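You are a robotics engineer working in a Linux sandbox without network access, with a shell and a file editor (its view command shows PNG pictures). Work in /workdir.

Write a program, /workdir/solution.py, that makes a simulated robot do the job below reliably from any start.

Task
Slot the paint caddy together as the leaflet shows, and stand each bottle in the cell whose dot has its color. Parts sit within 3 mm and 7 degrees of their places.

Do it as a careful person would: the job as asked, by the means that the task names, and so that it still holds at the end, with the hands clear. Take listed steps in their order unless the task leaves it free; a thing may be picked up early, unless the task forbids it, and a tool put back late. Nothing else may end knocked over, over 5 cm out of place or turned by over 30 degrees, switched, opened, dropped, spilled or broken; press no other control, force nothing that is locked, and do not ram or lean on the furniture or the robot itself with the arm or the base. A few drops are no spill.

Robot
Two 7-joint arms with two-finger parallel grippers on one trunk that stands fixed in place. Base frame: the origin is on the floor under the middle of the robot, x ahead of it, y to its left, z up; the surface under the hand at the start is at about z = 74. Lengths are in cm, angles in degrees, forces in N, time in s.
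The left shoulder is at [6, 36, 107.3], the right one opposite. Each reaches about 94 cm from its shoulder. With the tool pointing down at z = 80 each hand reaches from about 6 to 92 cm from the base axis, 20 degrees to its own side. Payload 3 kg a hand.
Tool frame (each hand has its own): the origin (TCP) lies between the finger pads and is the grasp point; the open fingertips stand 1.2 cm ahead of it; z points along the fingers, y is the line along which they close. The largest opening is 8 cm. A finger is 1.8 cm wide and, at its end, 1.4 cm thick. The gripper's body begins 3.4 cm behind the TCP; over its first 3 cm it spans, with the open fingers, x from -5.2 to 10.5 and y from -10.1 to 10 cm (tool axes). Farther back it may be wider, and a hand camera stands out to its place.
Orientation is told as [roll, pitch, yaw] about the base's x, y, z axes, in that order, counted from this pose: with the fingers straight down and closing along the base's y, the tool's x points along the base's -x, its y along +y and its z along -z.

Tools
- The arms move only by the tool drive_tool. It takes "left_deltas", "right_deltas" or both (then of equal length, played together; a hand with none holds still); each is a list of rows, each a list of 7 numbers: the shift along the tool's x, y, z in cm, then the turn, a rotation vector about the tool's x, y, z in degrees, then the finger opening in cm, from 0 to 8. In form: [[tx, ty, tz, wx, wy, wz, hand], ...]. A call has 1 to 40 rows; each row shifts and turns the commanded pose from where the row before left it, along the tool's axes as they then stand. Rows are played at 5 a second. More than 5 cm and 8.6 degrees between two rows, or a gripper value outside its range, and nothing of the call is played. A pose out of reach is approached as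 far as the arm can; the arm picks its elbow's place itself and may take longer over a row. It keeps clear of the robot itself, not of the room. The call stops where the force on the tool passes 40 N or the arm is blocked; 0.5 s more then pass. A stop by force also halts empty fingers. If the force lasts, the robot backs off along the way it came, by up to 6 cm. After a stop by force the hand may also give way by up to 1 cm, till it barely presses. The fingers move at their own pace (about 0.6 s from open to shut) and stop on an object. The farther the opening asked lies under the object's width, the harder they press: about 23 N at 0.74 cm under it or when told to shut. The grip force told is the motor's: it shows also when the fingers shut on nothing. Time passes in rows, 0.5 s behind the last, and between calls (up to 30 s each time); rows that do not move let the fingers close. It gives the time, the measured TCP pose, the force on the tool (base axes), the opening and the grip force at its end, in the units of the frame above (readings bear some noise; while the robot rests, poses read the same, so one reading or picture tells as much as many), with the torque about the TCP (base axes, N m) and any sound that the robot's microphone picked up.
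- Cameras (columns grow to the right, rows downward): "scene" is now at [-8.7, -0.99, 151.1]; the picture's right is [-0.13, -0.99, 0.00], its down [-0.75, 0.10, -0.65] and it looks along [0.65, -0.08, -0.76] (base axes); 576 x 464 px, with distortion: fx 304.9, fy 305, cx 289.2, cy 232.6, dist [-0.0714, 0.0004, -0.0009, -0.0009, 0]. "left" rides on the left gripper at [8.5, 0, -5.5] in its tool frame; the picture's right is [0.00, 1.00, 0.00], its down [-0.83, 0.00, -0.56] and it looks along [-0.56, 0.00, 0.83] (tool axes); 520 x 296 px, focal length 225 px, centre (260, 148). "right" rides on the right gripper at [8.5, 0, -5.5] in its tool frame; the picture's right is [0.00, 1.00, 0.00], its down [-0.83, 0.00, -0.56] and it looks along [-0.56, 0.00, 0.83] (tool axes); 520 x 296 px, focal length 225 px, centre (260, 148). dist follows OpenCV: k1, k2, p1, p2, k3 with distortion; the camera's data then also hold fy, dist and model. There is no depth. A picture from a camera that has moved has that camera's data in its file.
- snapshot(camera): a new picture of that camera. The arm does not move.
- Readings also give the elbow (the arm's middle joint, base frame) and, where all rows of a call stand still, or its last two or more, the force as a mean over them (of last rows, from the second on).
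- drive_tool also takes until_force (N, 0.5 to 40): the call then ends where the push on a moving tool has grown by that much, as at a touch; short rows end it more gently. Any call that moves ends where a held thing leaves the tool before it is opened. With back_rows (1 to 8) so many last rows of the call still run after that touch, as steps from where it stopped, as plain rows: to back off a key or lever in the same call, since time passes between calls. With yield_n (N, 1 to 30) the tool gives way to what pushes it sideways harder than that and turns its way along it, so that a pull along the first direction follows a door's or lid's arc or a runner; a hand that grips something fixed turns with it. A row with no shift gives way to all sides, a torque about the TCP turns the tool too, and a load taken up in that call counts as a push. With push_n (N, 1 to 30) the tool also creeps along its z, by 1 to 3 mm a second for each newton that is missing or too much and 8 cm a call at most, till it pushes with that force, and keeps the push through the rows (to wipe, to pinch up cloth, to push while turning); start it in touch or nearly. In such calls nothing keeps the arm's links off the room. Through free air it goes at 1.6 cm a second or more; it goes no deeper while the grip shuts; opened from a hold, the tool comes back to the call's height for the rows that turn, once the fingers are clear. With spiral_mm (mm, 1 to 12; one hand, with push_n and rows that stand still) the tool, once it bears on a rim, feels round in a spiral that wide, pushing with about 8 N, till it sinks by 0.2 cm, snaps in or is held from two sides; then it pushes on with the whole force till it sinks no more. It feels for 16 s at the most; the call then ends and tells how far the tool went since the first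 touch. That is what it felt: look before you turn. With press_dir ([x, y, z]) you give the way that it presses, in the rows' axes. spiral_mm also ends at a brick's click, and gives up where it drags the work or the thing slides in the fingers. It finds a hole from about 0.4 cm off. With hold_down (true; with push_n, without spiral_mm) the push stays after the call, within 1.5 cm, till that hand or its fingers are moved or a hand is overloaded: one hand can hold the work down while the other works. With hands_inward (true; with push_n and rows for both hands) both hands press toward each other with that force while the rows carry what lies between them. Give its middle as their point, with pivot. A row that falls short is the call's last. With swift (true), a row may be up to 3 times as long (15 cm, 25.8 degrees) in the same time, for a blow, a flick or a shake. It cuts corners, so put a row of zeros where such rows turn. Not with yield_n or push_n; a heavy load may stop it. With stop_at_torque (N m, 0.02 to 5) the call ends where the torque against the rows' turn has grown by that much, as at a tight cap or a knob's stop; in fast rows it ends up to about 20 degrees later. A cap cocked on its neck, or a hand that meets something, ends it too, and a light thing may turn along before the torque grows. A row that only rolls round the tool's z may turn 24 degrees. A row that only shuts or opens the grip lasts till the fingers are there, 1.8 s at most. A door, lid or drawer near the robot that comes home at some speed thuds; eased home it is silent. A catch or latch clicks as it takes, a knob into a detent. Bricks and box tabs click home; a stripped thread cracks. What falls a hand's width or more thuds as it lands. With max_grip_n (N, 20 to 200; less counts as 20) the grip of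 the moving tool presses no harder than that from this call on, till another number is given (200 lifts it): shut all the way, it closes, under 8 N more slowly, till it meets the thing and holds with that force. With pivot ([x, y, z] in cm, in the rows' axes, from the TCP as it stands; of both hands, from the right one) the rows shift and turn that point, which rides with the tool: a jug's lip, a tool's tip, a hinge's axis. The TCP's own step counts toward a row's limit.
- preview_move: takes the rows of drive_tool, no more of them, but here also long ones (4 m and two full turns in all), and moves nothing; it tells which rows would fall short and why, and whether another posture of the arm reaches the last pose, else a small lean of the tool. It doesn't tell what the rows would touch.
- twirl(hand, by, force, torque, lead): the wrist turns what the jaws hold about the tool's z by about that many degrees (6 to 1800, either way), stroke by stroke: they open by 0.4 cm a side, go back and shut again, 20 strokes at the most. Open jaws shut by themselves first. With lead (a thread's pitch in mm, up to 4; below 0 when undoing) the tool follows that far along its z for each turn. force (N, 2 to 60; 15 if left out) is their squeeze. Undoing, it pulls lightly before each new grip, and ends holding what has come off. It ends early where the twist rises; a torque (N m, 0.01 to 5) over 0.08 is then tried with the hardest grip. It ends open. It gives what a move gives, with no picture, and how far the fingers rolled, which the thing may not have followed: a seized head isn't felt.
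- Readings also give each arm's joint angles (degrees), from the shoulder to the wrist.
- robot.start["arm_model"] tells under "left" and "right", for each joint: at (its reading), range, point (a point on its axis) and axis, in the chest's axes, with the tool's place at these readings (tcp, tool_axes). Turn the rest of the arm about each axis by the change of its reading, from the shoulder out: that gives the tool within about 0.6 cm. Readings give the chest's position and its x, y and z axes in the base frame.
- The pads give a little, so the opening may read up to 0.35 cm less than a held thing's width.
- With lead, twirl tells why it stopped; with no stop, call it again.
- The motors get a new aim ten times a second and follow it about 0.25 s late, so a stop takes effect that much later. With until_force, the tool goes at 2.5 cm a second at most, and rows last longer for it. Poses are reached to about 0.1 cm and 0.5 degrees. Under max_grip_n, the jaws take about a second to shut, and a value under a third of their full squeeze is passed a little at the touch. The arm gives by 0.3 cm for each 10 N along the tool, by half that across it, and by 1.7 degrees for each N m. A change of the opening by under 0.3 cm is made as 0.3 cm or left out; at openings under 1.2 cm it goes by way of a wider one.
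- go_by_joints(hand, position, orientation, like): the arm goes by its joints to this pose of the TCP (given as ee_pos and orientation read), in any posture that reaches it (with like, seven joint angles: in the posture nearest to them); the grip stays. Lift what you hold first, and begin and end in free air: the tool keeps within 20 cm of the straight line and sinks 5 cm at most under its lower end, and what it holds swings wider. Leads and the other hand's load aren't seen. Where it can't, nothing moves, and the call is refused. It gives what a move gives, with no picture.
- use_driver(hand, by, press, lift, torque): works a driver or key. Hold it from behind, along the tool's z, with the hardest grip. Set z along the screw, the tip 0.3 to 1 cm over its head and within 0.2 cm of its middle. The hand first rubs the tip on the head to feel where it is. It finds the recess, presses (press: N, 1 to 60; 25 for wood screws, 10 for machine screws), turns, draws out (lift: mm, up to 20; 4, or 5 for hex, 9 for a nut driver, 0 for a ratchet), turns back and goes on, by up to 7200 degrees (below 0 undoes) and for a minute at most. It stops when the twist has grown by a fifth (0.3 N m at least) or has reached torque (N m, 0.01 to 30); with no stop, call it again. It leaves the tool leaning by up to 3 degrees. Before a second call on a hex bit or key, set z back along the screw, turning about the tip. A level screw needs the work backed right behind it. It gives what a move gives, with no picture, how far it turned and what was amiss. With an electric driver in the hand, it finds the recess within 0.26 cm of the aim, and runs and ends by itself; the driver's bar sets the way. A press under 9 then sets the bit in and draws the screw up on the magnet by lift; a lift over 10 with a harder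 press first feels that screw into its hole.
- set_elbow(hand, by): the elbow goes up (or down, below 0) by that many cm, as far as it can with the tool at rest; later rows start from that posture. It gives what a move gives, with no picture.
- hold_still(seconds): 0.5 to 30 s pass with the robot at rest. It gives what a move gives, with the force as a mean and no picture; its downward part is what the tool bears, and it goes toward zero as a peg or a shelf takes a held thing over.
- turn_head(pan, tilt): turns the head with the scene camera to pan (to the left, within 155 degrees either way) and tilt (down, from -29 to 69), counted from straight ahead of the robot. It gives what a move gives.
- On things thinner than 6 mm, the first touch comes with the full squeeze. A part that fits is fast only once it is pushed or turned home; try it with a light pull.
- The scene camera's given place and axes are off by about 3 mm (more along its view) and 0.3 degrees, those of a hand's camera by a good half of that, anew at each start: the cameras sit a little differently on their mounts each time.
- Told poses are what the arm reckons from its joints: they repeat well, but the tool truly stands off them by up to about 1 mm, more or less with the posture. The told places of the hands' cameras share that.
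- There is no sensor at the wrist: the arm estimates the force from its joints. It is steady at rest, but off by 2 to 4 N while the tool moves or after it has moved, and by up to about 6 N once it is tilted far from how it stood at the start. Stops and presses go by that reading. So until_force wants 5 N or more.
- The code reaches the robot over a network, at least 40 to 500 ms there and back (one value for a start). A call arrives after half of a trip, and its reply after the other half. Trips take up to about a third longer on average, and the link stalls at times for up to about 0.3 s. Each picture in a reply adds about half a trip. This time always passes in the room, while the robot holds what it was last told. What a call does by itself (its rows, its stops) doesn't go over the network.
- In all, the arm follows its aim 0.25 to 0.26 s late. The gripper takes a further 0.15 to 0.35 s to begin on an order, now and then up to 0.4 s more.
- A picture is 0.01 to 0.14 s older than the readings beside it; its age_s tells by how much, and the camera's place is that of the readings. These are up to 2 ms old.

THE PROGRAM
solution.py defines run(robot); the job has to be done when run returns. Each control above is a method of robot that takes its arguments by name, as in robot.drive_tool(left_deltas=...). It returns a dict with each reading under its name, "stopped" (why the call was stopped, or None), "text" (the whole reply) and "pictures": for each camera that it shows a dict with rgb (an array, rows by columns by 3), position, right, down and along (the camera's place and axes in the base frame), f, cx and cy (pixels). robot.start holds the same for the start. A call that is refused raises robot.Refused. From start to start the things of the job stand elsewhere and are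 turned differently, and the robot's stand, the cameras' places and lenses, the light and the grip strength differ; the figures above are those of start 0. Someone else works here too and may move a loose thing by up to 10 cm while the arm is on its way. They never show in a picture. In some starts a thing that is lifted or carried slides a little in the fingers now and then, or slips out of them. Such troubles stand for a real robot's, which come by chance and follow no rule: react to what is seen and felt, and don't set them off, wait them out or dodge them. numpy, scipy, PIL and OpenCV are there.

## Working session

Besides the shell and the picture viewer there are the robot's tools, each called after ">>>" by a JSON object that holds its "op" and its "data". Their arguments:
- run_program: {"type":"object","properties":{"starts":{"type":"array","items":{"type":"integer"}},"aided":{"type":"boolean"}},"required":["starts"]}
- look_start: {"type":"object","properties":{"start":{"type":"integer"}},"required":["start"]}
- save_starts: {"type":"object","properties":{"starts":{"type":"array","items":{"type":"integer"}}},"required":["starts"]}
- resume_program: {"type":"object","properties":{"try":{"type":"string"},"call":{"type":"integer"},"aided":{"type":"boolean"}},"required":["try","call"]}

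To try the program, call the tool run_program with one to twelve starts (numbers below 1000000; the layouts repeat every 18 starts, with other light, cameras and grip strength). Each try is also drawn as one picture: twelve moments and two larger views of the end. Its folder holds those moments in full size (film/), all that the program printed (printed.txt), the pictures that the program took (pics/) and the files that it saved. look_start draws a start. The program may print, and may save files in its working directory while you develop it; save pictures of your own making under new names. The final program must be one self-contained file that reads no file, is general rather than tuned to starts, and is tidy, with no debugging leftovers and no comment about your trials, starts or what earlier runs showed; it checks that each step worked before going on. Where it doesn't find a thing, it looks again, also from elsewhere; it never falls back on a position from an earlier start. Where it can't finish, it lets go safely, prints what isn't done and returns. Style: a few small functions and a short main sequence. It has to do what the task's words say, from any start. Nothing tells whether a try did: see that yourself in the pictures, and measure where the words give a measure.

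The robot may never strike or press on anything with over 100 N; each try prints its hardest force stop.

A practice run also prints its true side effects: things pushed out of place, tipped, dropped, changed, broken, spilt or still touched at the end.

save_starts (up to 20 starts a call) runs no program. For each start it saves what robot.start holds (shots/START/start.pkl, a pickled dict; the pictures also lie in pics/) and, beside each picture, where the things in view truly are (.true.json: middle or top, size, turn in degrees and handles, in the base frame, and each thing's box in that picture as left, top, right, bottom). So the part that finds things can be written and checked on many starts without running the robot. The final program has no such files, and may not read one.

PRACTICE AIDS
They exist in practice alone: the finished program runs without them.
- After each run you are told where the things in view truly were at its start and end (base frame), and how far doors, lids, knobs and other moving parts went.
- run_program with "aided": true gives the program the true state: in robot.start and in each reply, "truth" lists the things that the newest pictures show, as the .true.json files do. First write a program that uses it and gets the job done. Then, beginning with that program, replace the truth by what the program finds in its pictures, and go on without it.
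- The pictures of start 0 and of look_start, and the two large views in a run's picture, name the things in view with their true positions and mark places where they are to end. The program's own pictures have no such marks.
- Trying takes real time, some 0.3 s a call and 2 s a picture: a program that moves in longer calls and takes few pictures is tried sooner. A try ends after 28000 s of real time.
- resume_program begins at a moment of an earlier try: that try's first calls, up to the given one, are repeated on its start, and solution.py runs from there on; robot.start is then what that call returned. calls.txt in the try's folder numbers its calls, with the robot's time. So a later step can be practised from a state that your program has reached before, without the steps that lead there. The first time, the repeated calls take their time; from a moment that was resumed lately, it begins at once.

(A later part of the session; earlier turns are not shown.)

```bash
cd /workdir && cat dev/p3_vision.py dev/p4_find.py
```

```text
# ---------------------------------------------------------------- pictures

CAMERA = pose((8.5, 0, -5.5), Y * -34.22) @ spin(Z, 90)
FINGER = [grid((-1.1, 1.1), (-0.1, 1.6), (-0.8, 1.4)).reshape(-1, 3),
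          np.vstack([grid((-1.2, 1.2), (0.6, 1.7), [-0.5]), grid((-1.4, 1.4), (0.7, 3.0), [-3.6])]).reshape(-1, 3)]


class View:
    """A hand camera's picture, with the camera's pose and the pixels that the fingers hide."""

    def __init__(self, picture, mount, opening):
        self.rgb = cv2.GaussianBlur(picture['rgb'].astype(np.float32), (0, 0), 0.6)
        self.f, self.centre = picture['f'], np.array([picture['cx'], picture['cy']]) - 0.5
        told = np.eye(4)
        axes = np.column_stack([picture[k] for k in ('right', 'down', 'along')])
        told[:3, :3], told[:3, 3] = Rotation.from_matrix(axes).as_matrix(), picture['position']
        self.told, self.pose, self.tool = told, told @ mount, told @ inv(CAMERA)
        shade = np.log(cv2.GaussianBlur(self.rgb, (0, 0), 0.6) + 25)
        self.slopes = [cv2.Sobel(shade, -1, 1 - k, k, scale=1 / 8) for k in (0, 1)]
        self.free = np.zeros(self.rgb.shape[:2], np.uint8)
        self.free[3:-3, 3:-3] = 1
        for sign, part in itertools.product((1, -1), FINGER):
            corners = apply(self.tool, (part + Y * opening / 2) * (1, sign, 1))
            cv2.fillConvexPoly(self.free, cv2.convexHull(self.project(corners).round().astype(np.int32)), 0)

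    @property
    def eye(self):
        return self.pose[:3, 3]

    def project(self, points):
        p = (points - self.eye) @ self.pose[:3, :3]
        return np.clip(self.centre + self.f * p[..., :2] / np.maximum(p[..., 2:], 0.01), -5000, 5000)

    def read(self, pixels, image):
        at = pixels.reshape(-1, pixels.shape[-2], 2).astype(np.float32)
        values = cv2.remap(image, at, None, cv2.INTER_LINEAR, borderMode=cv2.BORDER_REPLICATE)
        return values.reshape(pixels.shape[:-1] + image.shape[2:])

    def colours(self, points):
        return self.read(self.project(points), self.rgb)

    def rise(self, pixels, ways):
        """How fast each colour brightens at the pixels along the ways."""
        return sum(self.read(pixels, slope) * ways[..., k, None] for k, slope in enumerate(self.slopes))

    def sees(self, points, things=(), margin=0.1):
        seen = self.read(self.project(points), self.free) > 0
        for thing in things:
            seen[seen] = ~thing.hides(points[seen], self.eye, margin)
        return seen


def outline_of(view, things, others):
    """The edges of the things that the view should show, given what else is in the way."""
    table = np.vstack([moved(t.pose, t.shape.outline(apply(inv(t.pose), view.eye))) for t in things])
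    table = table[view.sees(table[:, :3], others)]
    return table[view.sees(table[:, :3], things, -0.04)] if len(table) else table


def normals(view, table):
    """The way across each edge in the picture."""
    at, ahead, out = (view.project(table[:, :3] + 0.02 * way) for way in (0, table[:, 3:6], table[:, 6:9]))
    normal = unit(ahead - at)[:, ::-1] * (1, -1)
    return normal * np.where(np.sum(normal * (out - at), 1) < 0, -1, 1)[:, None]


def find_edges(view, table, span):
    """Seeks each edge within span pixels. Gives the pixels found, the normals there and how clear each edge is."""
    at, normal, tones = view.project(table[:, :3]), normals(view, table), table[:, 9:]
    steps = np.arange(-span - 1.25, span + 1.3, 0.25)
    line = view.read(at[:, None] + steps[:, None] * normal[:, None], view.rgb)
    change = line[:, 8:] - line[:, :-8]
    rise = np.where(tones != 0, tones * change.sum(-1) / 3 ** 0.5, norm(change))
    steps = steps[4:-4]
    peaks = (rise[:, 1:-1] >= rise[:, :-2]) & (rise[:, 1:-1] > rise[:, 2:])
    best = np.argmax(peaks * np.maximum(rise[:, 1:-1], 0) / (1 + (steps[1:-1] / span) ** 2), 1)
    rows = np.arange(len(at))
    a, b, c = (rise[rows, best + k] for k in range(3))
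    offset = steps[best + 1] + 0.125 * np.clip((a - c) / np.minimum(a - 2 * b + c, -1e-6), -1, 1)
    contrast = np.maximum(b, 0) / (norm(line[rows, best + 5]) + 25)
    return at + offset[:, None] * normal, normal, peaks[rows, best] * np.clip(contrast / 0.15 - 0.2, 0, 1)


def fit(things, views, spread, others=(), spans=(4, 2.5, 1.5, 1.5), mount=False):
    """Moves the things as one until their outline lies on the edges in the views.

    spread says how far the first may be off along and about its own axes. With mount, the camera's seat
    on the hand is corrected too. Gives the first thing's new pose and the share of the outline found."""
    spread = np.r_[spread, 0.3, [0.2] * 3 * mount, [0.25] * 3 * mount] + 1e-6
    start, seats = things[0].pose, [view.pose for view in views]
    state, share = np.zeros(len(spread)), 0.0

    def place(s):
        for view, seat in zip(views, seats):
            view.pose = seat @ pose(s[7:10], s[10:13]) if mount else seat
        return start @ pose(s[:3], s[3:6])

    def misses(s):
        T = place(s)
        return np.concatenate([np.sum((view.project(apply(T, points)) - pixels) * normal, 1) + s[6] * tone
                               for view, points, tone, pixels, normal, _ in found])

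    for span in spans:
        T, found = place(state), []
        for view in views:
            table = outline_of(view, [Thing(t.shape, T @ inv(start) @ t.pose) for t in things], others)
            if len(table) > 8:
                found.append((view, apply(inv(T), table[:, :3]), table[:, 9], *find_edges(view, table, span)))
        if not found:
            return start, 0.0
        clear, miss = np.concatenate([f[-1] for f in found]), misses(state)
        slope = np.column_stack([(misses(state + 1e-3 * d) - miss) / 1e-3 for d in np.eye(len(state))])
        step = np.zeros(len(state))
        for scale in span * np.array([0.8, 0.5, 0.35, 0.3]):
            weight = 2 * clear / (1 + ((miss + slope @ step) / scale) ** 2) ** 2
            step = -np.linalg.solve(slope.T * weight @ slope + np.diag(spread ** -2.0),
                                    slope.T * weight @ miss + state / spread ** 2)
        state += step
        share = np.sum(clear * (np.abs(miss + slope @ step) < 0.8)) / (len(clear) + 10)
    fit.rms = np.sqrt(np.sum(weight * (miss + slope @ step) ** 2) / (weight.sum() + 1e-9)); fit.state = state; fit.n = len(clear)  # DEV
    return place(state), share


def scan(thing, views, moves, others=(), costs=0):
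    """The best of these small moves of a thing in its own frame, as a score and the moved thing."""
    poses, total, count = thing.pose @ moves, np.zeros(len(moves)), 30
    for view in views:
        table = outline_of(view, [thing], others)
        table = table[::len(table) // 160 + 1]
        if len(table):
            points = apply(inv(thing.pose), table[:, :3]) @ poses[:, :3, :3].transpose(0, 2, 1) + poses[:, None, :3, 3]
            normal, at = normals(view, table), view.project(points)
            across, aside = view.rise(at, normal), view.rise(at, normal[:, ::-1] * (1, -1))
            rise = np.where(table[:, 9] != 0, table[:, 9] * across.sum(-1) / 3 ** 0.5, norm(across))
            total += np.clip((rise - norm(aside)) / 0.12, -0.3, 1).sum(1)
            count += len(table)
    scores = total / count - costs
    return scores.max(), Thing(thing.shape, poses[scores.argmax()])


# ---------------------------------------------------------------- finding things on the table

CELL = 0.2
PLAN = grid(np.arange(15, 110, CELL), np.arange(-80, 65, CELL), [0])[:, :, 0]


def line_map(views, z):
    """A map of the edges that the views show at height z: complex numbers with twice the edge's direction."""
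    total, count = 0, 0
    for view in views:
        at = view.project(PLAN + Z * z)
        shade = np.log(view.read(at, view.rgb) + 25)
        seen = view.read(at, view.free) * np.minimum(35 / norm(PLAN + Z * z - view.eye), 1) ** 2
        slope = cv2.Sobel(shade, -1, 0, 1) + 1j * cv2.Sobel(shade, -1, 1, 0)
        doubled = -np.sum(slope ** 2, -1)
        total, count = total + seen * doubled / (np.abs(doubled) + 0.3), count + seen
    return total / (count + 1)


def matches(lines, points, ways, weights, z, count, yaws):
    """The poses at height z at which a flat figure of edges matches a line map best, the best first."""
    size = int(norm(points[:, :2]).max() / CELL) + 4
    parts = [cv2.GaussianBlur(part.astype(np.float32), (0, 0), 0.7) for part in (lines.real, lines.imag)]
    best, turn = np.full(lines.shape, -9, np.float32), np.zeros(lines.shape)
    for yaw in yaws:
        kernel = np.zeros((2 * size + 1,) * 2, complex)
        cells = (apply(spin(Z, yaw), points)[:, :2] / CELL).round().astype(int) + size
        np.add.at(kernel, tuple(cells.T), weights * ((ways[:, 0] + 1j * ways[:, 1]) * np.exp(1j * np.radians(yaw))) ** 2)
        match = sum(cv2.filter2D(part, -1, k.astype(np.float32)) for part, k in zip(parts, (kernel.real, kernel.imag)))
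        turn[match > best], best = yaw, np.maximum(match, best)
    peaks = np.argwhere(best == cv2.dilate(best, np.ones((9, 9))))
    peaks = peaks[np.argsort(-best[tuple(peaks.T)])[:count]]
    return [flat(*PLAN[i, j, :2], z, turn[i, j]) for i, j in peaks]


def find_base(views):
    """The base's pose and the share of its outline that shows there."""
    guesses = matches(line_map(views, FLOOR), BASE.table[:, :3], BASE.table[:, 3:6], 1, FLOOR, 4, range(-90, 90, 3))
    return max((fit([Thing(BASE, T)], views, [1, 1, 0.1, 0, 0, 3], spans=(6, 4, 2, 1.5)) for T in guesses),
               key=lambda result: result[1])


LYING = pose((-5, 0, 1.7), Y * 90)


def guesses(shape, views, known, lying):
    """Rough poses at which a thing of this shape may stand or lie, by the figure that it shows from above."""
    if shape is BOTTLE and lying:
        points, ways = (np.vstack(c) for c in zip(along(rectangle(-1, 0, 4, 1.85), 0.1), along(rectangle(4, 0, 1, 1.3), 0.1)))
        lines = line_map(views, (TABLE + MAT) / 2 + 1.7) * (Relief(known, 0).maps[0.6] < TABLE)
        return [shifted(T, Z * z) @ LYING for T in matches(lines, points, ways, 1, 0, 40, range(0, 360, 5)) for z in (TABLE, MAT)]
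    if shape is BOTTLE:
        points = np.vstack([ring(1.25, 60), ring(0.95, 40)])
        return [T for z in (TABLE, MAT, FLOOR) for T in matches(line_map(views, z + 10), points, unit(np.cross(Z, points)), 1, z, 25, [0])]
    rim = grid(np.arange(-shape.top / 2 - 2, shape.top / 2 + 2.01, 0.1), (-THICK / 2, THICK / 2), [0]).reshape(-1, 3)
    weights = np.where(np.abs(rim[:, 0]) < shape.top / 2, 1, -1)
    return matches(line_map(views, MAT + shape.height), rim, np.tile(X, (len(rim), 1)), weights, MAT, 60, range(-90, 90, 2))


def tint(colour, white):
    """A colour's hue and lightness next to a white that lies in the same light."""
    ratio = np.minimum(colour / (white + 1), 1.2)
    return np.r_[(ratio - ratio.mean()) / (ratio.max() + 0.15), 0.7 * ratio.mean()]


def dot_tints(base, views):
    spots = [apply(base, ring(0.6, 8) + (x, y, 0)) for x, y in CELLS]
    colours = np.array([np.median(np.vstack([view.colours(p)[view.sees(p)] for view in views]), 0) for p in spots])
    return np.array([tint(colour, colours[colours.min(1).argmax()]) for colour in colours])


def paint(bottle, views, others):
    """The tint of a bottle's body, or None if no view shows it with a white cap."""
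    tints = []
    for view in views:
        eye = apply(inv(bottle.pose), view.eye)
        turns = [bottle.pose @ spin(Z, np.degrees(np.arctan2(eye[1], eye[0])) + a) for a in (-30, -10, 10, 30)]
        body, cap = (np.vstack([apply(T, block((r, r), (0, 0), span)) for T in turns])
                     for r, span in ((1.7, (5, 6.8)), (1.25, (8.4, 9.4))))
        body, cap = (view.colours(p)[view.sees(p, others)] for p in (body, cap))
        if norm(eye[:2]) > 6 and min(len(body), len(cap)) > 8:
            white = np.median(cap, 0)
            tints.append(np.r_[tint(np.median(body, 0), white), white.min() / white.max()])
    return np.median(tints, 0) if tints else None


def seek(thing, views, others, reach, step=0.3):
    """The thing moved level, by up to reach along its x, to where the views show it best, with the score."""
    steps = grid(np.arange(-reach, reach + 0.01, step), step * np.arange(-3, 4), [0]).reshape(-1, 3)
    return scan(thing, views, shifts(steps if thing.upright else steps @ LYING[:3, :3]), others)


def presence(thing, views, others):
    """How well the views show a thing just where it is thought to be."""
    return scan(thing, views, shifts(block((-0.1, 0.1), (-0.1, 0.1), (-0.1, 0.1), step=0.1)), others)[0]


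def refine(thing, views, others):
    """How surely the views show a thing near this pose, and the thing where they show it."""
    thing = seek(seek(thing, views, others, 0.9)[1], views, others, 0.5, 0.1)[1]
    spread = [0.4, 0.4, 0.1, 0, 0, 2] if thing.upright else [0.15, 0.4, 0.4, 4, 0, 0]
    T, share = fit([thing], views, spread, others, spans=(3, 2, 1.5))
    return min(presence(Thing(thing.shape, T), views, others), share), Thing(thing.shape, T)


def overlap(thing, others):
    """Whether a good part of a thing lies in any of the others."""
    return any(np.mean(other.shape.gap(apply(inv(other.pose), thing.cloud[::7])) < 0.05) > 0.12
               for other in others if norm(other.middle - thing.middle) < 26)


def candidates(shape, count, views, known, lying=False):
    """Guesses, each with how sure it is, where so many things of this shape stand, or lie on the table."""
    rough = [seek(Thing(shape, T), views, (), 0.9 if shape is BOTTLE else 3) for T in guesses(shape, views, known, lying)]
    tried = []
    for _, thing in sorted(rough, key=lambda result: -result[0]):
        if len(tried) < count + 14 and all(norm(thing.middle - other.middle) > 0.7 for other in tried) and not overlap(thing, known):
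            tried.append(thing)
    return [refine(thing, views, known) for thing in tried]


# ---------------------------------------------------------------- finding things that have fallen

def frames(at, ways, ups):
    """Poses at these places whose z runs along the ways and whose y is as near to the ups as it can be."""
    at, z, ups = np.broadcast_arrays(at, unit(ways), ups)
    x = unit(np.cross(ups, z))
    poses = shifts(at)
    poses[:, :3, :3] = np.stack([x, np.cross(z, x), z], -1)
    return poses


class Sketch:
    """The straight edges in a view, but for those of known things and those in an earlier view from the same place."""

    def __init__(self, view, known, earlier=None):
        explained = np.zeros_like(view.free)
        for pixel in view.project(outline_of(view, known, ())[:, :3]):
            cv2.circle(explained, pixel.round().astype(int), 2, 1, -1)
        shade = np.clip(90 * np.log(view.rgb.mean(-1) / 25 + 1), 0, 255).astype(np.uint8)
        ends = cv2.createLineSegmentDetector(quant=1.0).detect(shade)[0].reshape(-1, 2, 2)
        pixels, normal = np.linspace(ends[:, 0], ends[:, 1], 9, axis=1), unit(ends[:, 1:] - ends[:, :1])[..., ::-1] * (1, -1)
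        fresh = view.read(pixels, np.uint8(view.free > explained)) > 0
        if earlier:
            now = view.rise(pixels, normal)
            changes = [norm(earlier.rise(pixels + step * normal, normal) - now) for step in (-1, -0.5, 0, 0.5, 1)]
            fresh &= np.min(changes, 0) > 0.4 * norm(now)
        ends = ends[fresh.mean(1) > 0.4]
        lengths, self.image = norm(ends[:, 1] - ends[:, 0]), np.zeros((*shade.shape, 2), np.float32)
        for a, b in ends[np.argsort(lengths)]:
            doubled = complex(*unit(b - a)) ** 2
            cv2.line(self.image, a.round().astype(int), b.round().astype(int), (doubled.real, doubled.imag), 2)
        self.view, self.image = view, cv2.GaussianBlur(self.image, (0, 0), 1) * view.free[..., None]
        pixels = (ends[lengths > 12] - view.centre) / view.f
        self.rays = np.dstack([pixels, np.ones(pixels.shape[:2])]) @ view.pose[:3, :3].T
        self.planes = unit(np.cross(self.rays[:, 0], self.rays[:, 1]))

    def agreement(self, points, ways):
        """For each row of points on edges, the share that lies on the sketch and runs the same way."""
        at = self.view.project(points)
        (u, v), drawn = np.moveaxis(unit(self.view.project(points + 0.1 * ways) - at), -1, 0), self.view.read(at, self.image)
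        return np.mean(np.maximum(drawn[..., 0] * (u * u - v * v) + drawn[..., 1] * 2 * u * v, 0) ** 2, -1)


def crossings(a, b):
    """The ends in space of each edge of sketch a, for each edge of sketch b that can be the same one."""
    i, j = np.nonzero(np.abs(a.planes @ b.planes.T - 0.2) < 0.79)
    ends = [p.view.eye + p.rays[m] * ((q.planes[n] @ (q.view.eye - p.view.eye))[:, None]
                                      / np.einsum('ikc,ic->ik', p.rays[m], q.planes[n]))[..., None]
            for p, m, q, n in ((a, i, b, j), (b, j, a, i))]
    lengths, heights = norm(ends[0][:, 1] - ends[0][:, 0]), ends[0][..., 2]
    return ends[0][(np.abs(lengths - 14) < 12) & (norm(ends[0] - ends[1]).sum(1) < lengths)
                   & (heights.min(1) > TABLE - 0.2) & (heights.max(1) < FLOOR + HANDLE.height + 1)]


def lines_in(sketches, where, count=200):
    """The edges in space that the sketches show best, among those whose middles pass the test where."""
    ends = np.vstack([crossings(a, b) for a, b in itertools.permutations(sketches, 2)])
    ends = ends[where(ends.mean(1))][:30000]
    points, ways = np.linspace(ends[:, 0], ends[:, 1], 10, axis=1), ends[:, 1:] - ends[:, :1]
    support = (sum(sketch.agreement(points, unit(ways)) for sketch in sketches) - 1) * norm(ways[:, 0]) ** 0.5
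    ends, lines = ends[np.argsort(-support)], []
    while len(ends) and len(lines) < count:
        lines.append(ends[0])
        ends = ends[norm(ends - ends[0]).max(1) > 0.8]
    return lines


def poses_on(line, shape):
    """The poses in which one of a shape's long edges lies on a line and shares an end with it."""
    rolls = np.array([spin(Z, roll) for roll in range(0, 360, 12 if shape is BOTTLE else 4)])
    rims = shape.rims[norm(shape.rims[:, 1] - shape.rims[:, 0]) > norm(line[1] - line[0]) - 1]
    rims = np.vstack([rims, rims[:, ::-1]])
    lines = np.array([line, line[::-1]])
    starts, corners = frames(lines[:, 0], lines[:, 1] - lines[:, 0], Z + 0.01 * X), frames(rims[:, 0], rims[:, 1] - rims[:, 0], Y)
    poses = (starts[:, None, None] @ rolls[:, None] @ inv(corners)).reshape(-1, 4, 4)
    lowest = np.min(poses[:, 2, :3] @ shape.figure[0].T, 1) + poses[:, 2, 3]
    return poses[(lowest > TABLE - 0.3) & (poses[:, 2, 1] > -0.4)]


def settle(thing, views, others):
    """How surely the views show a thing near this pose, however it is turned, and the thing where they show it."""
    T, share = fit([thing], views, [0.4, 0.4, 0.4, 4, 4, 4 * (thing.shape is not BOTTLE)], others, spans=(4, 3, 2, 1.5, 1.5))
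    if thing.shape is BOTTLE:
        T = frames(T[None, :3, 3], T[:3, 2], np.cross(Z + 0.01 * X, T[:3, 2]))[0]
    return min(presence(Thing(thing.shape, T), views, others), share), Thing(thing.shape, T, fallen=True)


def strays(shape, sketches, lines, known, count=16):
    """Guesses, each with how sure it is, where a thing of this shape lies or leans."""
    rough = []
    for poses in filter(len, (poses_on(line, shape) for line in lines)):
        scores = 0
        for sketch in sketches:
            turned = frames(poses[:, :3, 3], poses[:, :3, 2], sketch.view.eye - poses[:, :3, 3]) if shape is BOTTLE else poses
            points, ways = (column @ turned[:, :3, :3].transpose(0, 2, 1) for column in shape.figure)
            scores += sketch.agreement(points + turned[:, None, :3, 3], ways)
        rough += [(scores[k], Thing(shape, poses[k])) for k in np.argsort(-scores)[:2]]
    tried = []
    for _, thing in sorted(rough, key=lambda result: -result[0]):
        if len(tried) < count and all(np.abs(thing.pose - other.pose)[:3, 2:].max() > 0.6 for other in tried) and not overlap(thing, known):
            tried.append(thing)
    strays.rough = sorted([r[0] for r in rough])[::-1][:10]  # DEV
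    return [settle(thing, [sketch.view for sketch in sketches], known) for thing in tried]
```

```bash
cd /workdir && cat dev/p5_hand.py dev/p6_bench.py
```

```text
# ---------------------------------------------------------------- the hands

def shell(*spans, step):
    """Points on the faces of a box."""
    points = block(*spans, step=step)
    return points[np.any(np.isclose(points[..., None], np.array(spans)), (1, 2))]


BODY = np.vstack([shell(*box, step=0.7) for box in (
    ((-1.8, 1.8), (-10, 10), (-6, -3.4)), ((-3, 3), (-10, 10), (-10, -6)), ((-5.2, -2.8), (-1.6, 1.6), (-8.3, -4.2)),
    ((3, 8), (-1.5, 1.5), (-10, -6.4)), ((7.6, 11), (-2.2, 2.2), (-8.3, -4.8)), ((-6, 6), (-6, 6), (-14, -11)))])
JAW = np.vstack([shell(*box, step=0.4) for box in (
    ((-0.9, 0.9), (0, 1.4), (-0.6, 1.2)), ((-1, 1), (0.5, 2.1), (-2, -0.6)), ((-1.2, 1.2), (0.5, 2.8), (-3.4, -2)))])


def hand_cloud(opening):
    return np.vstack([BODY] + [(JAW + Y * opening / 2) * (1, sign, 1) for sign in (1, -1)])


class Relief:
    """A map of how high some things reach, widened and raised by each of three margins."""

    def __init__(self, things, ground=MAT):
        heights = np.full(PLAN.shape[:2], ground, np.float32)
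        for cloud in (thing.cloud for thing in things):
            np.maximum.at(heights, self.cells(cloud), cloud[:, 2])
        discs = {m: cv2.getStructuringElement(cv2.MORPH_ELLIPSE, (2 * round(m / CELL) + 1,) * 2) for m in (0.2, 0.6, 1.6)}
        self.maps = {margin: cv2.dilate(heights, disc) + margin for margin, disc in discs.items()}

    @staticmethod
    def cells(points):
        return tuple(np.clip((points[:, :2] - PLAN[0, 0, :2]) / CELL + 0.5, 0, np.subtract(PLAN.shape[:2], 1)).astype(int).T)

    def lift(self, points, margin):
        """How far the points have to rise to keep that margin."""
        return (self.maps[margin][self.cells(points)] - points[:, 2]).max()

    def crowding(self, points):
        """A cost for coming near the things; infinite for touching them."""
        if self.lift(points, 0.2) > 0:
            return np.inf
        return 2 * np.clip(self.lift(points, 0.6), 0, 1) + 0.5 * np.clip(self.lift(points, 1.6), 0, 1)


class Hand:
    """One arm with its gripper and camera."""

    def __init__(self, robot, side):
        self.robot, self.side, self.sign = robot, side, 1 if side == 'left' else -1
        self.reply, self.opening, self.mount = robot.start, 8.0, np.eye(4)
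        self.pose, self.failed = self.measured, []
        self.load, self.taken, self.change, self.origin = None, None, None, None
        joint = self.reply['arm_model'][side]['point'][0]
        self.shoulder = self.reply['chest position'] + joint @ np.array(self.reply['chest axes'])

    @property
    def measured(self):
        T = np.eye(4)
        T[:3, :3] = Rotation.from_euler('xyz', self.reply[self.side + '_orientation'], degrees=True).as_matrix()
        return shifted(T @ DOWN, self.reply[self.side + '_ee_pos'])

    @property
    def width(self):
        return self.reply[self.side + '_width']

    @property
    def held(self):
        return Thing(self.load.shape, self.pose @ self.load.pose)

    def angles(self, T):
        """A tool pose's tilt as a rotation vector, its yaw, and the yaw in the middle of the wrist's range."""
        tilt = unit(np.cross(T[:3, 2], Z)) * np.degrees(np.arccos(np.clip(-T[2, 2], -1, 1)))
        way = T[:3, 3] - self.shoulder
        middle = np.degrees(np.arctan2(way[1], way[0])) - 45 * self.sign
        return tilt, middle + (yaw_of(pose(turn=-tilt) @ T @ DOWN) - middle + 180) % 360 - 180, middle

    def stretch(self, T, rise=8):
        """How far the wrist is from the shoulder at a tool pose, or on rising from it."""
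        arms = T[:3, 3] - 21 * T[:3, 2] + np.outer((0, rise), Z) - self.shoulder
        return np.hypot(arms @ T[:3, 2], norm(np.cross(arms, T[:3, 2])) - 8.8).max()

    def bend(self, T):
        """About how far the fingers point below the line of the forearm at a tool pose."""
        out = unit((T[:3, 3] - self.shoulder) * (1, 1, 0))
        lean = np.arctan2(T[:3, 2] @ out, -T[2, 2])
        arm = T[:3, 3] - 21 * T[:3, 2] - 8.8 * (np.cos(lean) * out + np.sin(lean) * Z) - self.shoulder
        corner = np.arccos(min((arm @ arm + 39.3 ** 2 - 32.7 ** 2) / (2 * 39.3 * norm(arm)), 1))
        return 78 - np.degrees(lean + corner - np.arcsin(arm[2] / norm(arm)))

    def effort(self, T):
        """A cost for reaching a tool pose: higher where that has gone wrong before, infinite out of reach."""
        stretch, (_, yaw, middle) = self.stretch(T), self.angles(T)
        if not 30 < stretch < 71.5 or abs(yaw - middle) > 148 or self.bend(T) < -23:
            return np.inf
        doubts = sum(np.abs(T - failed)[:3, :3].max() < 0.15 and norm((T - failed)[:3, 3]) < 2 for failed in self.failed)
        return max(stretch - 66, 0) ** 2 / 8 + stretch / 50 + ((yaw - middle) / 150) ** 2 + 8 * T[2, 1] ** 2 + 3 * doubts

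    def within_reach(self, T):
        """A tool pose, leant outward as far as it takes to reach it."""
        axis = unit(np.cross(T[:3, 3] - self.shoulder, Z)) @ T[:3, :3]
        poses = [T @ spin(axis, lean) for lean in range(0, 31, 3)]
        return next((T for T in poses if self.stretch(T, 0) < 70.5), poses[-1])

    def drive(self, rows, **options):
        """Plays rows and tells why they were cut short, if they were."""
        for k in range(0, len(rows), 40):
            part = [[float(v) for v in (*row, self.opening)] for row in rows[k:k + 40]]
            self.reply = self.robot.drive_tool(**{self.side + '_deltas': part}, **options)
            if self.reply['stopped']:
                self.pose = self.measured
                break
        if self.load and self.width < 0.15:
            name, self.load = self.load.shape.name, None
            raise Trouble(f'the {name} slipped out of the fingers')
        return self.reply['stopped']

    def move(self, *goals, step=4.0, until_force=None):
        """Goes straight from goal to goal. With until_force, tells whether a touch ended the move."""
        rows = []
        for goal in goals:
            shift, turn = goal[:3, 3] - self.pose[:3, 3], turn_of(inv(self.pose) @ goal)
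            count = int(np.ceil(max(norm(shift) / step, norm(turn) / max(2 * step, 3), 1e-3)))
            rows += [np.r_[shift @ (self.pose @ pose(turn=turn * k / count))[:3, :3], turn] / count for k in range(count)]
            self.pose = goal
        if until_force and self.drive(rows, until_force=until_force):
            return True
        if not until_force and self.drive(rows + [np.zeros(6)] * 2):
            raise Trouble(f'the {self.side} hand was stopped on its way')
        if norm(self.measured[:3, 3] - self.pose[:3, 3]) > 1.5:
            self.pose = self.measured
            raise Trouble(f'the {self.side} hand did not get where it should')
        return False

    def travel(self, goal, relief):
        """Goes up, across and down to a goal, clear of what the relief holds; a load goes low and slowly."""
        a, b = (np.r_[T[:3, 3], np.hstack(self.angles(T)[:2])] for T in (self.pose, goal))
        count = int(max(norm((b - a)[:2]) / 3, norm((b - a)[3:]) / 7)) + 2
        path = [pose(s[:3], s[3:6]) @ spin(Z, s[6]) @ DOWN for s in np.linspace(a, b, count)]
        points = np.vstack([hand_cloud(max(self.opening, self.width))] + ([self.load.cloud] if self.load else []))
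        needs = [T[2, 3] + relief.lift(apply(T, points), 1.6) for T in path]
        needs = maximum_filter1d(needs, 3) + 0.8 if self.load else np.full(count, max(needs))
        arch = np.minimum(np.maximum.accumulate(needs), np.maximum.accumulate(needs[::-1])[::-1])
        heights = np.maximum(arch, np.linspace(a[2], b[2], count))
        path = [self.within_reach(shifted(T, Z * (z - T[2, 3]))) for T, z in zip(path, heights)]
        self.move(*path, goal, step=self.load.shape.pace if self.load else 4)

    def grip(self, opening):
        self.opening = opening
        self.drive([np.zeros(6)])

    def look(self):
        view = View(self.robot.snapshot(camera=self.side)['pictures'][self.side], self.mount, self.width)
        self.pose = view.tool
        return view


# ---------------------------------------------------------------- what is known of the table

def tool(x, y, z, yaw=0.0, pitch=0.0):
    return flat(x, y, z, yaw) @ spin(Y, pitch) @ DOWN


# Where the hands look from: which hand, the tool's place from the base's middle, its height, yaw and pitch.
OVER_TABLE = ((0, -4, 2, 100, 0, -10), (0, 0, 24, 100, 75, 0), (0, -4, 27, 100, 0, 0), (0, 0, 32, 100, -80, 0),
              (1, -12, 0, 104, 0, 10), (1, 2, -4, 100, 90, 0), (1, -12, -22, 104, 0, 10), (1, 4, -24, 104, 0, 0),
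              (1, 4, -42, 104, 0, 0), (1, -10, -42, 104, 0, 10))


class Bench:
    """The caddy as far as it is built, the parts that are still loose, and the two hands."""

    def __init__(self, robot):
        self.hands = Hand(robot, 'left'), Hand(robot, 'right')
        self.base, self.home, self.dots, self.area = None, None, None, None
        self.loose, self.filled, self.racks, self.first_views, self.known = [], [], [], {}, False
        self.seats = ([Thing(DIVIDER, flat(0, y, -GROOVE)) for y in SLOTS[::-1]]
                      + [Thing(SIDE, flat(x, 0, 0, 90)) for x in (PITCH, -PITCH)] + [Thing(HANDLE, flat(0, 0, 0, 90))]
                      + [Thing(BOTTLE, flat(x, y, 0)) for x, y in CELLS])

    def seated(self, seat):
        return Thing(seat.shape, self.base @ seat.pose)

    def caddy(self, *but):
        return [Thing(BASE, self.base)] + [self.seated(seat) for seat in self.filled if seat not in but]

    def things(self, *but):
        return self.caddy(*but) + [thing for thing in self.racks + self.loose if thing not in but]

    def open_seats(self, shape=None):
        return [seat for seat in self.seats if seat not in self.filled and shape in (None, seat.shape)]

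    def missing(self, shape=None):
        return len(self.open_seats(shape)) - sum(shape in (None, thing.shape) for thing in self.loose)

    def inside(self, point):
        """How far a point lies inside the rectangle that the parts on the mat took up at first."""
        return np.min(np.minimum(point[..., :2] - self.area[0], self.area[1] - point[..., :2]), -1)

    def relief(self, *but):
        """The heights of all else; while nothing is known, as high as the finished caddy."""
        return Relief(self.things(*but)) if self.known else Relief([], FLOOR + HANDLE.height)

    def other(self, hand):
        return self.hands[hand is self.hands[0]]

    def park(self, hand):
        goal = tool(46, 44 * hand.sign, 106)
        if norm(hand.pose[:3, 3] - goal[:3, 3]) > 1:
            hand.travel(goal, self.relief())

    def call(self, hand, goal):
        """Brings a hand to a goal, with the other one out of the way."""
        self.park(self.other(hand))
        hand.travel(goal, self.relief())

    def look_from(self, hand, x, y, z, yaw=0.0, pitch=0.0):
        """A view from a place told from where the base was at first, or from as near to it as the arm comes."""
        goal = tool(self.home[0] + x, self.home[1] + y, z, 0, pitch)
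        middle = hand.angles(goal)[2]
        goal = tool(*goal[:3, 3], np.clip(yaw, middle - 140, middle + 140), pitch)
        while hand.stretch(goal) > 69:
            goal = shifted(goal, unit(hand.shoulder - goal[:3, 3]) * (1, 1, 0))
        self.call(hand, goal)
        return hand.look()

    def locate(self):
        """Finds the base from high up, and on it how each camera sits on its hand."""
        for x in (46, 58, 36):
            for hand in self.hands:
                hand.travel(tool(x, 24 * hand.sign, 112), self.relief())
            self.base, share = find_base([hand.look() for hand in self.hands])
            note('base', rel(self.base), share)  # DEV
            if share > 0.5:
                break
        else:
            raise Trouble('the base was not found')
        self.home = self.base[:3, 3]
        for hand in self.hands[::-1]:
            views = [self.look_from(hand, -6, 0, 96, yaw) for yaw in (70 * hand.sign, -80 * hand.sign, 0)]
            level = flat(*self.base[:2, 3], FLOOR, yaw_of(self.base))
            self.base, share = fit([Thing(BASE, level)], views, [1, 1, 0, 0, 0, 3], spans=(6, 4, 2.5, 1.5, 1.5), mount=True)
            if share < 0.5:
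                raise Trouble('the base was not seen clearly')
            hand.mount, self.dots = inv(views[0].told) @ views[0].pose, dot_tints(self.base, views)
            note('mount', rel(hand.mount), 'base', rel(self.base), share)  # DEV

    def survey(self):
        """Looks over the table, checks what is built and finds the other parts; if need be from elsewhere too."""
        self.known, views, earlier = False, [], []
        for shift in (0, 5):
            more = [self.look_from(self.hands[k], x + shift, y - shift, *rest) for k, x, y, *rest in OVER_TABLE]
            views, earlier = views + more, earlier + self.first_views.get(shift, [None] * len(more))
            dump(self, views, earlier)  # DEV
            self.recheck(views)
            self.search(views, earlier)
            self.match_paints(views)
            if self.area is None:
                self.first_views[shift] = more
            if not self.missing():
                break
        self.known = True
        if self.area is None:
            feet = np.vstack([thing.cloud for thing in self.things() if thing.upright and thing.pose[2, 3] > MAT - 0.4])
            self.area = feet[:, :2].min(0), feet[:, :2].max(0)
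            self.racks = [Thing(Rack(thing.shape), flat(*thing.pose[:2, 3], MAT, yaw_of(thing.pose)))
                          for thing in self.loose if thing.shape is not BOTTLE]

    def recheck(self, views):
        """Finds the caddy again, and forgets the parts that are no longer where they were."""
        try:
            self.follow_caddy(views, self.loose)
        except Trouble:
            self.base = find_base(views)[0]
            self.follow_caddy(views, ())
        seen = [(settle if thing.fallen else refine)(thing, views, self.things(thing)) for thing in self.loose]
        note('loose', ' '.join('%s%.2f' % (t.shape.name[0], s) for s, t in seen))  # DEV
        self.loose = [thing for sure, thing in seen if sure > 0.34]
        seen = {seat: self.in_seat(seat, views) for seat in self.filled}
        note('seats', ' '.join('%s%.2f' % ('' if self.sits(t, seat) else '!' + str(rel(inv(self.seated(seat).pose) @ t.pose)), s) for seat, (s, t) in seen.items()))  # DEV
        for seat, (sure, thing) in seen.items():
            if sure < 0.22:
                self.filled.remove(seat)
            elif not self.sits(thing, seat) and not self.locked(seat):
                self.filled.remove(seat)
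                self.loose.append(Thing(thing.shape, thing.pose, fallen=True))

    def in_seat(self, seat, views):
        """How surely the views show a part in or just over a seat, and the part where they show it."""
        if seat.shape is BOTTLE:
            return seek(self.seated(seat), views, self.things(seat), 0.3)
        rises, leans = np.arange(0, 1.7, 0.2), range(-9, 10, 3) if seat.shape is DIVIDER else [0]
        moves = [pose(Z * (a + b) / 2, (lean, np.degrees((a - b) / seat.shape.length), 0))
                 for a, b, lean in itertools.product(rises, rises, leans)]
        costs = np.array([0.08 * T[2, 3] + 0.2 * abs(T[2, 1]) for T in moves])
        return scan(self.seated(seat), views, np.array(moves), self.things(seat), costs)

    def locked(self, seat):
        """Whether other parts in the caddy keep this one from being taken out."""
        return any(other.shape is not DIVIDER and (seat.shape is DIVIDER or other.shape is BOTTLE) for other in self.filled)

    def search(self, views, earlier):
        """Finds the missing parts: where they stand, and once the work has begun also where they have fallen."""
        for shape, lying in ((HANDLE, False), (DIVIDER, False), (SIDE, False), (BOTTLE, False), (BOTTLE, True)):
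            if self.missing(shape) > 0:
                found = candidates(shape, self.missing(shape), views, self.things(), lying)
                self.accept([(sure, thing) for sure, thing in found
                             if shape is BOTTLE or abs(thing.middle[0] - self.home[0]) < 17], 0.5 if lying else 0.4)
        if self.missing() and self.racks:
            sketches = [Sketch(view, self.things(), before) for view, before in zip(views, earlier)]
            lines = lines_in(sketches, lambda points: (self.inside(points) > -14)
                             & (points[:, 2] - MAT < np.maximum(18 + 3 * self.inside(points), 4)))
            self.accept([result for shape in (HANDLE, DIVIDER, SIDE, BOTTLE) if self.missing(shape) > 0
                         for result in strays(shape, sketches, lines, self.things())], 0.36)

    def accept(self, found, least):
        """Adds the surest of some finds to the loose parts."""
        found = sorted(found, key=lambda result: -result[0])
        took = []  # DEV
        for sure, thing in found:
            if sure > least and self.missing(thing.shape) > 0 and not overlap(thing, self.things()):
                self.loose.append(thing)
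                took.append(thing)  # DEV
                if self.racks: note('  found', thing.shape.name, '%.2f' % sure, thing.middle - self.home, thing.pose[:3, 2], thing.pose[:3, 1], true_error(thing))  # DEV
        note('accept', found and found[0][1].shape.name, ' '.join('%s%.2f' % ('*' * (t in took), s) for s, t in found[:len(took) + 3]))  # DEV

    def match_paints(self, views):
        """Gives each loose bottle the open cell whose dot is most like its paint."""
        tints = {thing: paint(thing, views, self.things(thing)) for thing in self.loose if thing.shape is BOTTLE}
        bottles, seats = [thing for thing in tints if tints[thing] is not None], self.open_seats(BOTTLE)
        if bottles:
            dots = self.dots[[self.seats[-len(CELLS):].index(seat) for seat in seats]]
            unlike = norm(np.array([tints[bottle][:4] for bottle in bottles])[:, None] - dots)
            for i, j in zip(*linear_sum_assignment(unlike ** 2)):
                bottles[i].seat = seats[j]
            note('paints', [(self.seats.index(b.seat) - 9, *(b.middle - self.base[:3, 3])[:2].round().astype(int).tolist()) for b in bottles], unlike[linear_sum_assignment(unlike ** 2)])  # DEV
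        for thing, seat in itertools.product(list(self.loose), self.open_seats()):
            if thing.shape is seat.shape and (thing.shape is not BOTTLE or thing.seat is seat) and self.sits(thing, seat):
                self.loose.remove(thing)
                self.filled.append(seat)

    def sits(self, thing, seat):
        """Whether a thing is home in a seat."""
        T = inv(self.seated(seat).pose) @ thing.pose
        if thing.shape is BOTTLE:
            return norm(T[:2, 3]) < 1 and abs(T[2, 3]) < 0.5 and T[2, 2] > 0.99
        return norm(T[:3, 3]) < 0.3 and abs(T[2, 0]) * thing.shape.length < 0.4 and min(abs(T[0, 0]), T[2, 2]) > 0.996

    def follow_caddy(self, views, others):
        """Corrects the caddy's pose by some views."""
        self.base = flat(*self.base[:2, 3], FLOOR, yaw_of(self.base))
        T, share = fit(self.caddy(), views, [0.4, 0.4, 0.12, 0.15, 0.15, 1], others)
        note('  caddy', rel(inv(self.base) @ T), '%.2f n %d' % (share, fit.n))  # DEV
        if share < 0.3:
            raise Trouble('the caddy is not where it was')
        self.base = T
```

```bash
cd /workdir && cat dev/p7_plan.py
```

```text
# ---------------------------------------------------------------- planning a grip

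# A grip: the tool's pose in a thing's frame, the width held, the room to spare on the way in,
# and how much deeper the fingers go if they meet nothing.
Grip = namedtuple('Grip', 'cost pose width slack sink', defaults=[0.0])
Plan = namedtuple('Plan', 'cost hand grip start goal')
SPOTS = {BOTTLE: [0], DIVIDER: [0, 2.2, -2.2], SIDE: [0, 4.4, -4.4, 8.8, -8.8], HANDLE: [0, 4.5, -4.5]}
TILTS, FLIPS = range(-48, 49, 12), (np.eye(4), spin(Z, 180))


def top_grips(shape, spots=()):
    """The ways to hold a thing by its top."""
    depth, width = (0.6, 2.5) if shape is BOTTLE else (0.8, THICK)
    return [Grip(abs(x) / 5 + (tilt / 20) ** 2, pose((x, 0, shape.height - depth), Y * tilt) @ DOWN, width, 2.0)
            for x in (*SPOTS[shape], *spots) for tilt in TILTS]


def tight_grips(shape):
    """The ways to hold a thing by its top, with those for where there is little room for the fingers."""
    grips = top_grips(shape, (4.6, -4.6) if shape is DIVIDER else ())
    return grips + [Grip(grip.cost + 4 + 4 * rise, shifted(grip.pose, Z * rise), grip.width, 1.0, rise)
                    for grip in grips if grip.pose[2, 2] < -0.97 for rise in (0, 0.7, 1.4)]


def body_grips(heights, tilts, flips):
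    """Ways to hold a bottle by its body, with the wrist leaning toward the cap by tilt."""
    return [Grip(abs(height - 4.2) / 2 + (tilt / 20) ** 2, pose(Z * height, Y * (tilt + 90)) @ flip @ pose(-0.35 * Z), 3.4, 1.4)
            for height in heights for tilt in tilts for flip in flips]


def stray_grips(shape):
    """The ways to hold a plate other than by its top: by two edges, or by its faces from an end or from below."""
    height = 1.6 if shape is HANDLE else shape.height
    spots = {DIVIDER: (2.2, 4.6, -2.2, -4.6), SIDE: (0, 4.4, 8.8, -4.4, -8.8), HANDLE: (0, 2, -2)}[shape]
    across = [(abs(x) / 5, pose((x, 0, shape.height - height / 2), X * 90) @ flip) for x in spots for flip in FLIPS]
    slack = 0.9 if shape is HANDLE else min(7.9 - height, 2)
    grips = [Grip(cost + 2 + abs(roll) / 4, T @ spin(X, roll) @ pose(Z * (height * abs(roll) / 115 - 1.25)), height, 0.9, 0.8)
             for cost, T in across for roll in (0, 6, -6, 12, -12)]
    grips += [Grip(cost + (tilt / 20) ** 2, T @ spin(Y, tilt) @ pose(-0.4 * Z), height, slack) for cost, T in across for tilt in TILTS[::2]]
    rims = [(shape.length / 5, pose((shape.length / 2 - 0.8, 0, 3.2), Y * -90))] + [(abs(x) / 5, pose((x, 0, 0.8))) for x in SPOTS[shape]]
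    return grips + [Grip(cost + (tilt / 20) ** 2, T @ spin(Y, tilt) @ flip, THICK, 2.0) for cost, T in rims for tilt in TILTS[::2] for flip in FLIPS]


def alike(shape, T):
    """The poses in which a thing looks the same."""
    return [T @ spin(Z, yaw) for yaw in range(0, 360, 180 if shape is not BOTTLE else 30 if T[2, 2] > 0.9 else 10)]


def starts_of(thing):
    """The poses in which a thing can be taken; a standing plate may be pulled a little askew, at a cost."""
    top = pose(Z * thing.shape.height)
    leans = (0, 4, -4, 7, -7, 10, -10) if thing.upright and thing.shape is not BOTTLE else (0,)
    return [(abs(lean), T @ top @ spin(X, lean) @ inv(top)) for T in alike(thing.shape, thing.pose) for lean in leans]


def way_out(T):
    """The steepest way along which open fingers at a tool pose slide off what lies between them."""
    return unit(Z - T[2, 1] * T[:3, 1])


def movable(bench, but):
    return [thing for thing in bench.loose if thing.shape is BOTTLE and thing.upright and thing is not but]


def cost_of(choice):
    return choice[0]


class Room:
    """The room that a hand has to move one thing. Standing bottles can be set aside, at a cost."""

    def __init__(self, bench, thing):
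        self.fixed = Relief(bench.things(thing, *movable(bench, thing)), min(MAT, thing.cloud[:, 2].min()))
        self.bottles = Relief(movable(bench, thing), TABLE - 2)

    def cheapest(self, hand, grip, poses, slack):
        """Of a thing's poses, which come with costs, the one in which the hand holds it most easily."""
        best, cloud = (np.inf, None), hand_cloud(grip.width + slack)
        downward = [(cost + hand.effort(T @ grip.pose), T) for cost, T in poses if (T @ grip.pose)[2, 2] < -0.5]
        for cost, T in sorted(downward, key=cost_of):
            if cost >= best[0]:
                break
            points = apply(T @ grip.pose, cloud)
            cost += self.fixed.crowding(points) + (8 if self.bottles.lift(points, 0.6) > 0 else self.bottles.crowding(points))
            best = min(best, (cost, T), key=cost_of)
        return best


def fits(shape, grip):
    """Whether the hand's body keeps off the thing that it holds."""
    return shape.gap(apply(grip.pose, BODY)).min() > 0.4


def plan(bench, thing, grips, goals):
    """The cheapest way to take a thing to one of the goals, which come with costs."""
    room, starts, best = Room(bench, thing), starts_of(thing), Plan(np.inf, None, None, None, None)
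    for grip, hand in itertools.product(sorted(grips, key=cost_of), bench.hands):
        if grip.cost < best.cost and fits(thing.shape, grip):
            pick, start = room.cheapest(hand, grip, starts, grip.slack)
            if grip.cost + pick < best.cost:
                put, goal = room.cheapest(hand, grip, goals, 0.6)
                best = min(best, Plan(grip.cost + pick + put, hand, grip, start, goal), key=cost_of)
    if best.hand is None:
        raise NoWay(f'no hand can move the {thing.shape.name} as it should')
    return best


def meeting(bench, relief, shape, first, second):
    """The best pose in the air, with its cost, at which a plate passes from one plan's hand to another's."""
    a, b = first.grip.pose[:3, 2], second.grip.pose[:3, 2]
    between = frames((first.grip.pose + second.grip.pose)[None, :3, 3] / 2, a + b, a - b)[0]
    points = np.vstack([shape.cloud[::9]] + [apply(way.grip.pose, BODY[::5]) for way in (first, second)])
    best = np.inf, None
    for x, y, yaw in itertools.product((-9, 0), (24, 12, 0), (0, 30, -30)):
        T = tool(bench.home[0] + x, bench.home[1] + y, MAT, yaw + 90 + 90 * first.hand.sign) @ inv(between)
        rise = relief.lift(apply(T, points), 1.6) + 2
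        T = shifted(T, Z * rise)
        best = min(best, (rise / 5 + sum(way.hand.effort(T @ way.grip.pose) for way in (first, second)), T), key=cost_of)
    return best


def plan_passing(bench, plate):
    """Plans for one hand to pick a fallen plate up somehow, and for the other to take its top and rack it."""
    shape, room, relief, best = plate.shape, Room(bench, plate), bench.relief(plate), (np.inf,)
    starts, goals, wide = starts_of(plate), resting_goals(bench, plate), (4.6, -4.6) if shape is DIVIDER else ()
    firsts = [Plan(grip.cost + cost, hand, grip, start, None) for grip in stray_grips(shape) if fits(shape, grip)
              for hand in bench.hands for cost, start in [room.cheapest(hand, grip, starts, grip.slack)]]
    seconds = [Plan(grip.cost + cost, hand, grip, None, goal) for top in top_grips(shape, wide) for flip in FLIPS
               for grip in [top._replace(pose=top.pose @ flip)] if fits(shape, grip)
               for hand in bench.hands for cost, goal in [room.cheapest(hand, grip, goals, 0.6)]]
    pairs = [(a.cost + b.cost, a, b) for a in firsts for b in seconds if a.hand is not b.hand and a.cost + b.cost < np.inf]
    near = cKDTree(hand_cloud(4))
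    for cost, first, second in sorted(pairs, key=cost_of):
        if cost + 8 > best[0]:
            break
        gap = near.query(apply(inv(first.grip.pose) @ second.grip.pose, hand_cloud(2.6)[::3]), distance_upper_bound=3)[0].min()
        if gap > 2:
            extra, T = meeting(bench, relief, shape, first, second)
            best = min(best, (cost + extra, first._replace(goal=T), second._replace(start=T)), key=cost_of)
    if best[0] == np.inf:
        raise NoWay(f'no hand can pick the fallen {shape.name} up')
    return best[1:]


def in_the_way(bench, thing, way):
    """The loose bottles that the hand would touch where it takes or leaves a thing."""
    points = np.vstack([apply(T @ way.grip.pose, hand_cloud(way.grip.width + slack))
                        for T, slack in ((way.start, way.grip.slack), (way.goal, 0.6))])
    return [bottle for bottle in movable(bench, thing) if Relief([bottle], TABLE - 2).lift(points, 0.6) > 0]


def free_spots(bench, thing, count):
    """Roomy places on the mat, with costs, best where both hands reach. The plates need room round the caddy."""
    offsets = grid(np.arange(-16, 17, 2.0), np.arange(-40, 41, 2.0), [0]).reshape(-1, 3)
    free = np.abs(offsets[:, 1]) > 23 if bench.open_seats(HANDLE) else (np.abs(offsets[:, 1]) > 17) | (offsets[:, 0] < -11)
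    spots = bench.base[:3, 3] + offsets[free]
    spots = spots[bench.inside(spots) > 1]
    room = norm(np.vstack([other.cloud[::7] for other in bench.things(thing)])[:, None, :2] - spots[:, :2]).min(0)
    reach = np.max([norm((spots - hand.shoulder)[:, :2]) for hand in bench.hands], 0)
    costs = (np.maximum(12 - room, 0) + np.maximum(7 - bench.inside(spots), 0) / 2 + norm(spots - thing.middle) / 20
             + 8 * (thing.fallen and thing.upright) * (reach > 76))
    chosen = []
    for k in np.argsort(costs):
        if room[k] > 4 and len(chosen) < count and all(norm(spots[k] - spots[j]) > 3 for j in chosen):
            chosen.append(k)
    return [(costs[k], flat(*spots[k, :2], MAT)) for k in chosen]


def resting_goals(bench, thing):
    """Where a thing can stand till it is needed: a bottle on the mat, a plate in an empty rack."""
    if thing.shape is BOTTLE:
        spots = free_spots(bench, thing, 6)
    else:
        others = Relief([other for other in bench.loose if other is not thing] + bench.caddy(), TABLE - 2)
        spots = [(norm(rack.middle - thing.middle) / 20, rack.pose) for rack in bench.racks
                 if rack.shape.plate is thing.shape and others.lift(apply(rack.pose, thing.shape.cloud), 0.6) < 0]
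    return [(cost, T) for cost, spot in spots for T in alike(thing.shape, spot)]


def seat_goals(bench, seat):
    """The poses in which a thing may be let go in its seat; a bottle may slide the last bit down its cell."""
    drops = (0, 0.7, 1.4, 2.1) if seat.shape is BOTTLE else (0,)
    return [(drop, shifted(T, Z * drop)) for T in alike(seat.shape, bench.seated(seat).pose) for drop in drops]


def plan_standing(bench, bottle):
    """Plans to stand a bottle up with the hand aslant; where there is no room for that, to lay it in the open."""
    slanted = body_grips([6.5], [40, 45], FLIPS[:1])
    if bench.inside(bottle.middle) > 4:
        with suppress(NoWay):
            return plan(bench, bottle, slanted, resting_goals(bench, bottle))
    others = Relief(bench.things(bottle))
    goals = [(cost, T @ LYING) for cost, spot in free_spots(bench, bottle, 4) for T in alike(BOTTLE, spot)]
    goals = [(cost + min(hand.effort(T @ slanted[0].pose) for hand in bench.hands)
              + others.crowding(apply(T @ slanted[0].pose, BODY)), T) for cost, T in goals]
    return plan(bench, bottle, body_grips([4.2, 1.8, 6.5], TILTS, FLIPS), goals)


def plan_drag(bench, thing):
    """Plans for a fingertip to draw a thing that cannot be gripped where it lies into the open."""
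    if np.abs(thing.pose[2, ::2]).max() > 0.6 or BASE.gap(apply(inv(bench.base), thing.cloud)).min() < -0.35:
        raise NoWay(f'the {thing.shape.name} does not lie flat')
    others = bench.things(thing)
    raised, room = Relief(others, TABLE - 2), Relief(others)
    near = cKDTree(np.vstack([other.cloud[::5] for other in others if other.middle[2] + other.shape.height / 2 > thing.cloud[:, 2].min()])[:, :2])
    spot = thing.shape.height * 0.4 * Z if thing.shape is not DIVIDER else 2.4 * Z
    cloud, centre, best = thing.cloud[::3], apply(thing.pose, spot), Plan(np.inf, None, None, None, None)
    top = thing.cloud[norm((thing.cloud - centre)[:, :2]) < 1.4, 2].max()
    give, before = max(raised.lift(cloud, 0.2), 0.2) + 0.15, np.minimum(near.query(cloud[:, :2])[0], 8).mean()
    for way in ring(1, 24):
        path = list(itertools.takewhile(lambda by: raised.lift(cloud + by, 0.2) < give and bench.inside(centre + by) > 2,
                                        np.arange(1, 22)[:, None] * way))
        for k, by in enumerate(path):
            gain = np.minimum(near.query((cloud + by)[:, :2])[0], 8).mean() - before
            cost = k / 10 - 3 * gain + 6 * (raised.lift(cloud + by, 0.2) > -0.5)
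            if gain > 0.3 and cost < best.cost:
                for hand, yaw, tilt in itertools.product(bench.hands, range(0, 360, 30), (0, 20)):
                    tips = flat(*centre[:2], top + 0.1, yaw) @ spin(Y, -tilt) @ DOWN @ pose(-1.2 * Z - X * 0.9 * (tilt > 0))
                    extra = tilt / 10 + max(hand.effort(T) for T in (tips, shifted(tips, by))) / 4
                    if cost + extra < best.cost:
                        points = apply(tips, BODY)
                        extra += max(room.crowding(points + share * by - share * Z * (top - MAT - THICK) * (thing.shape is not BOTTLE)) for share in np.linspace(0, 1, 6))
                        best = min(best, Plan(cost + extra, hand, None, tips, shifted(tips, by)), key=cost_of)
    if best.hand is None:
        raise NoWay(f'the {thing.shape.name} cannot be drawn into the open')
    return best
```

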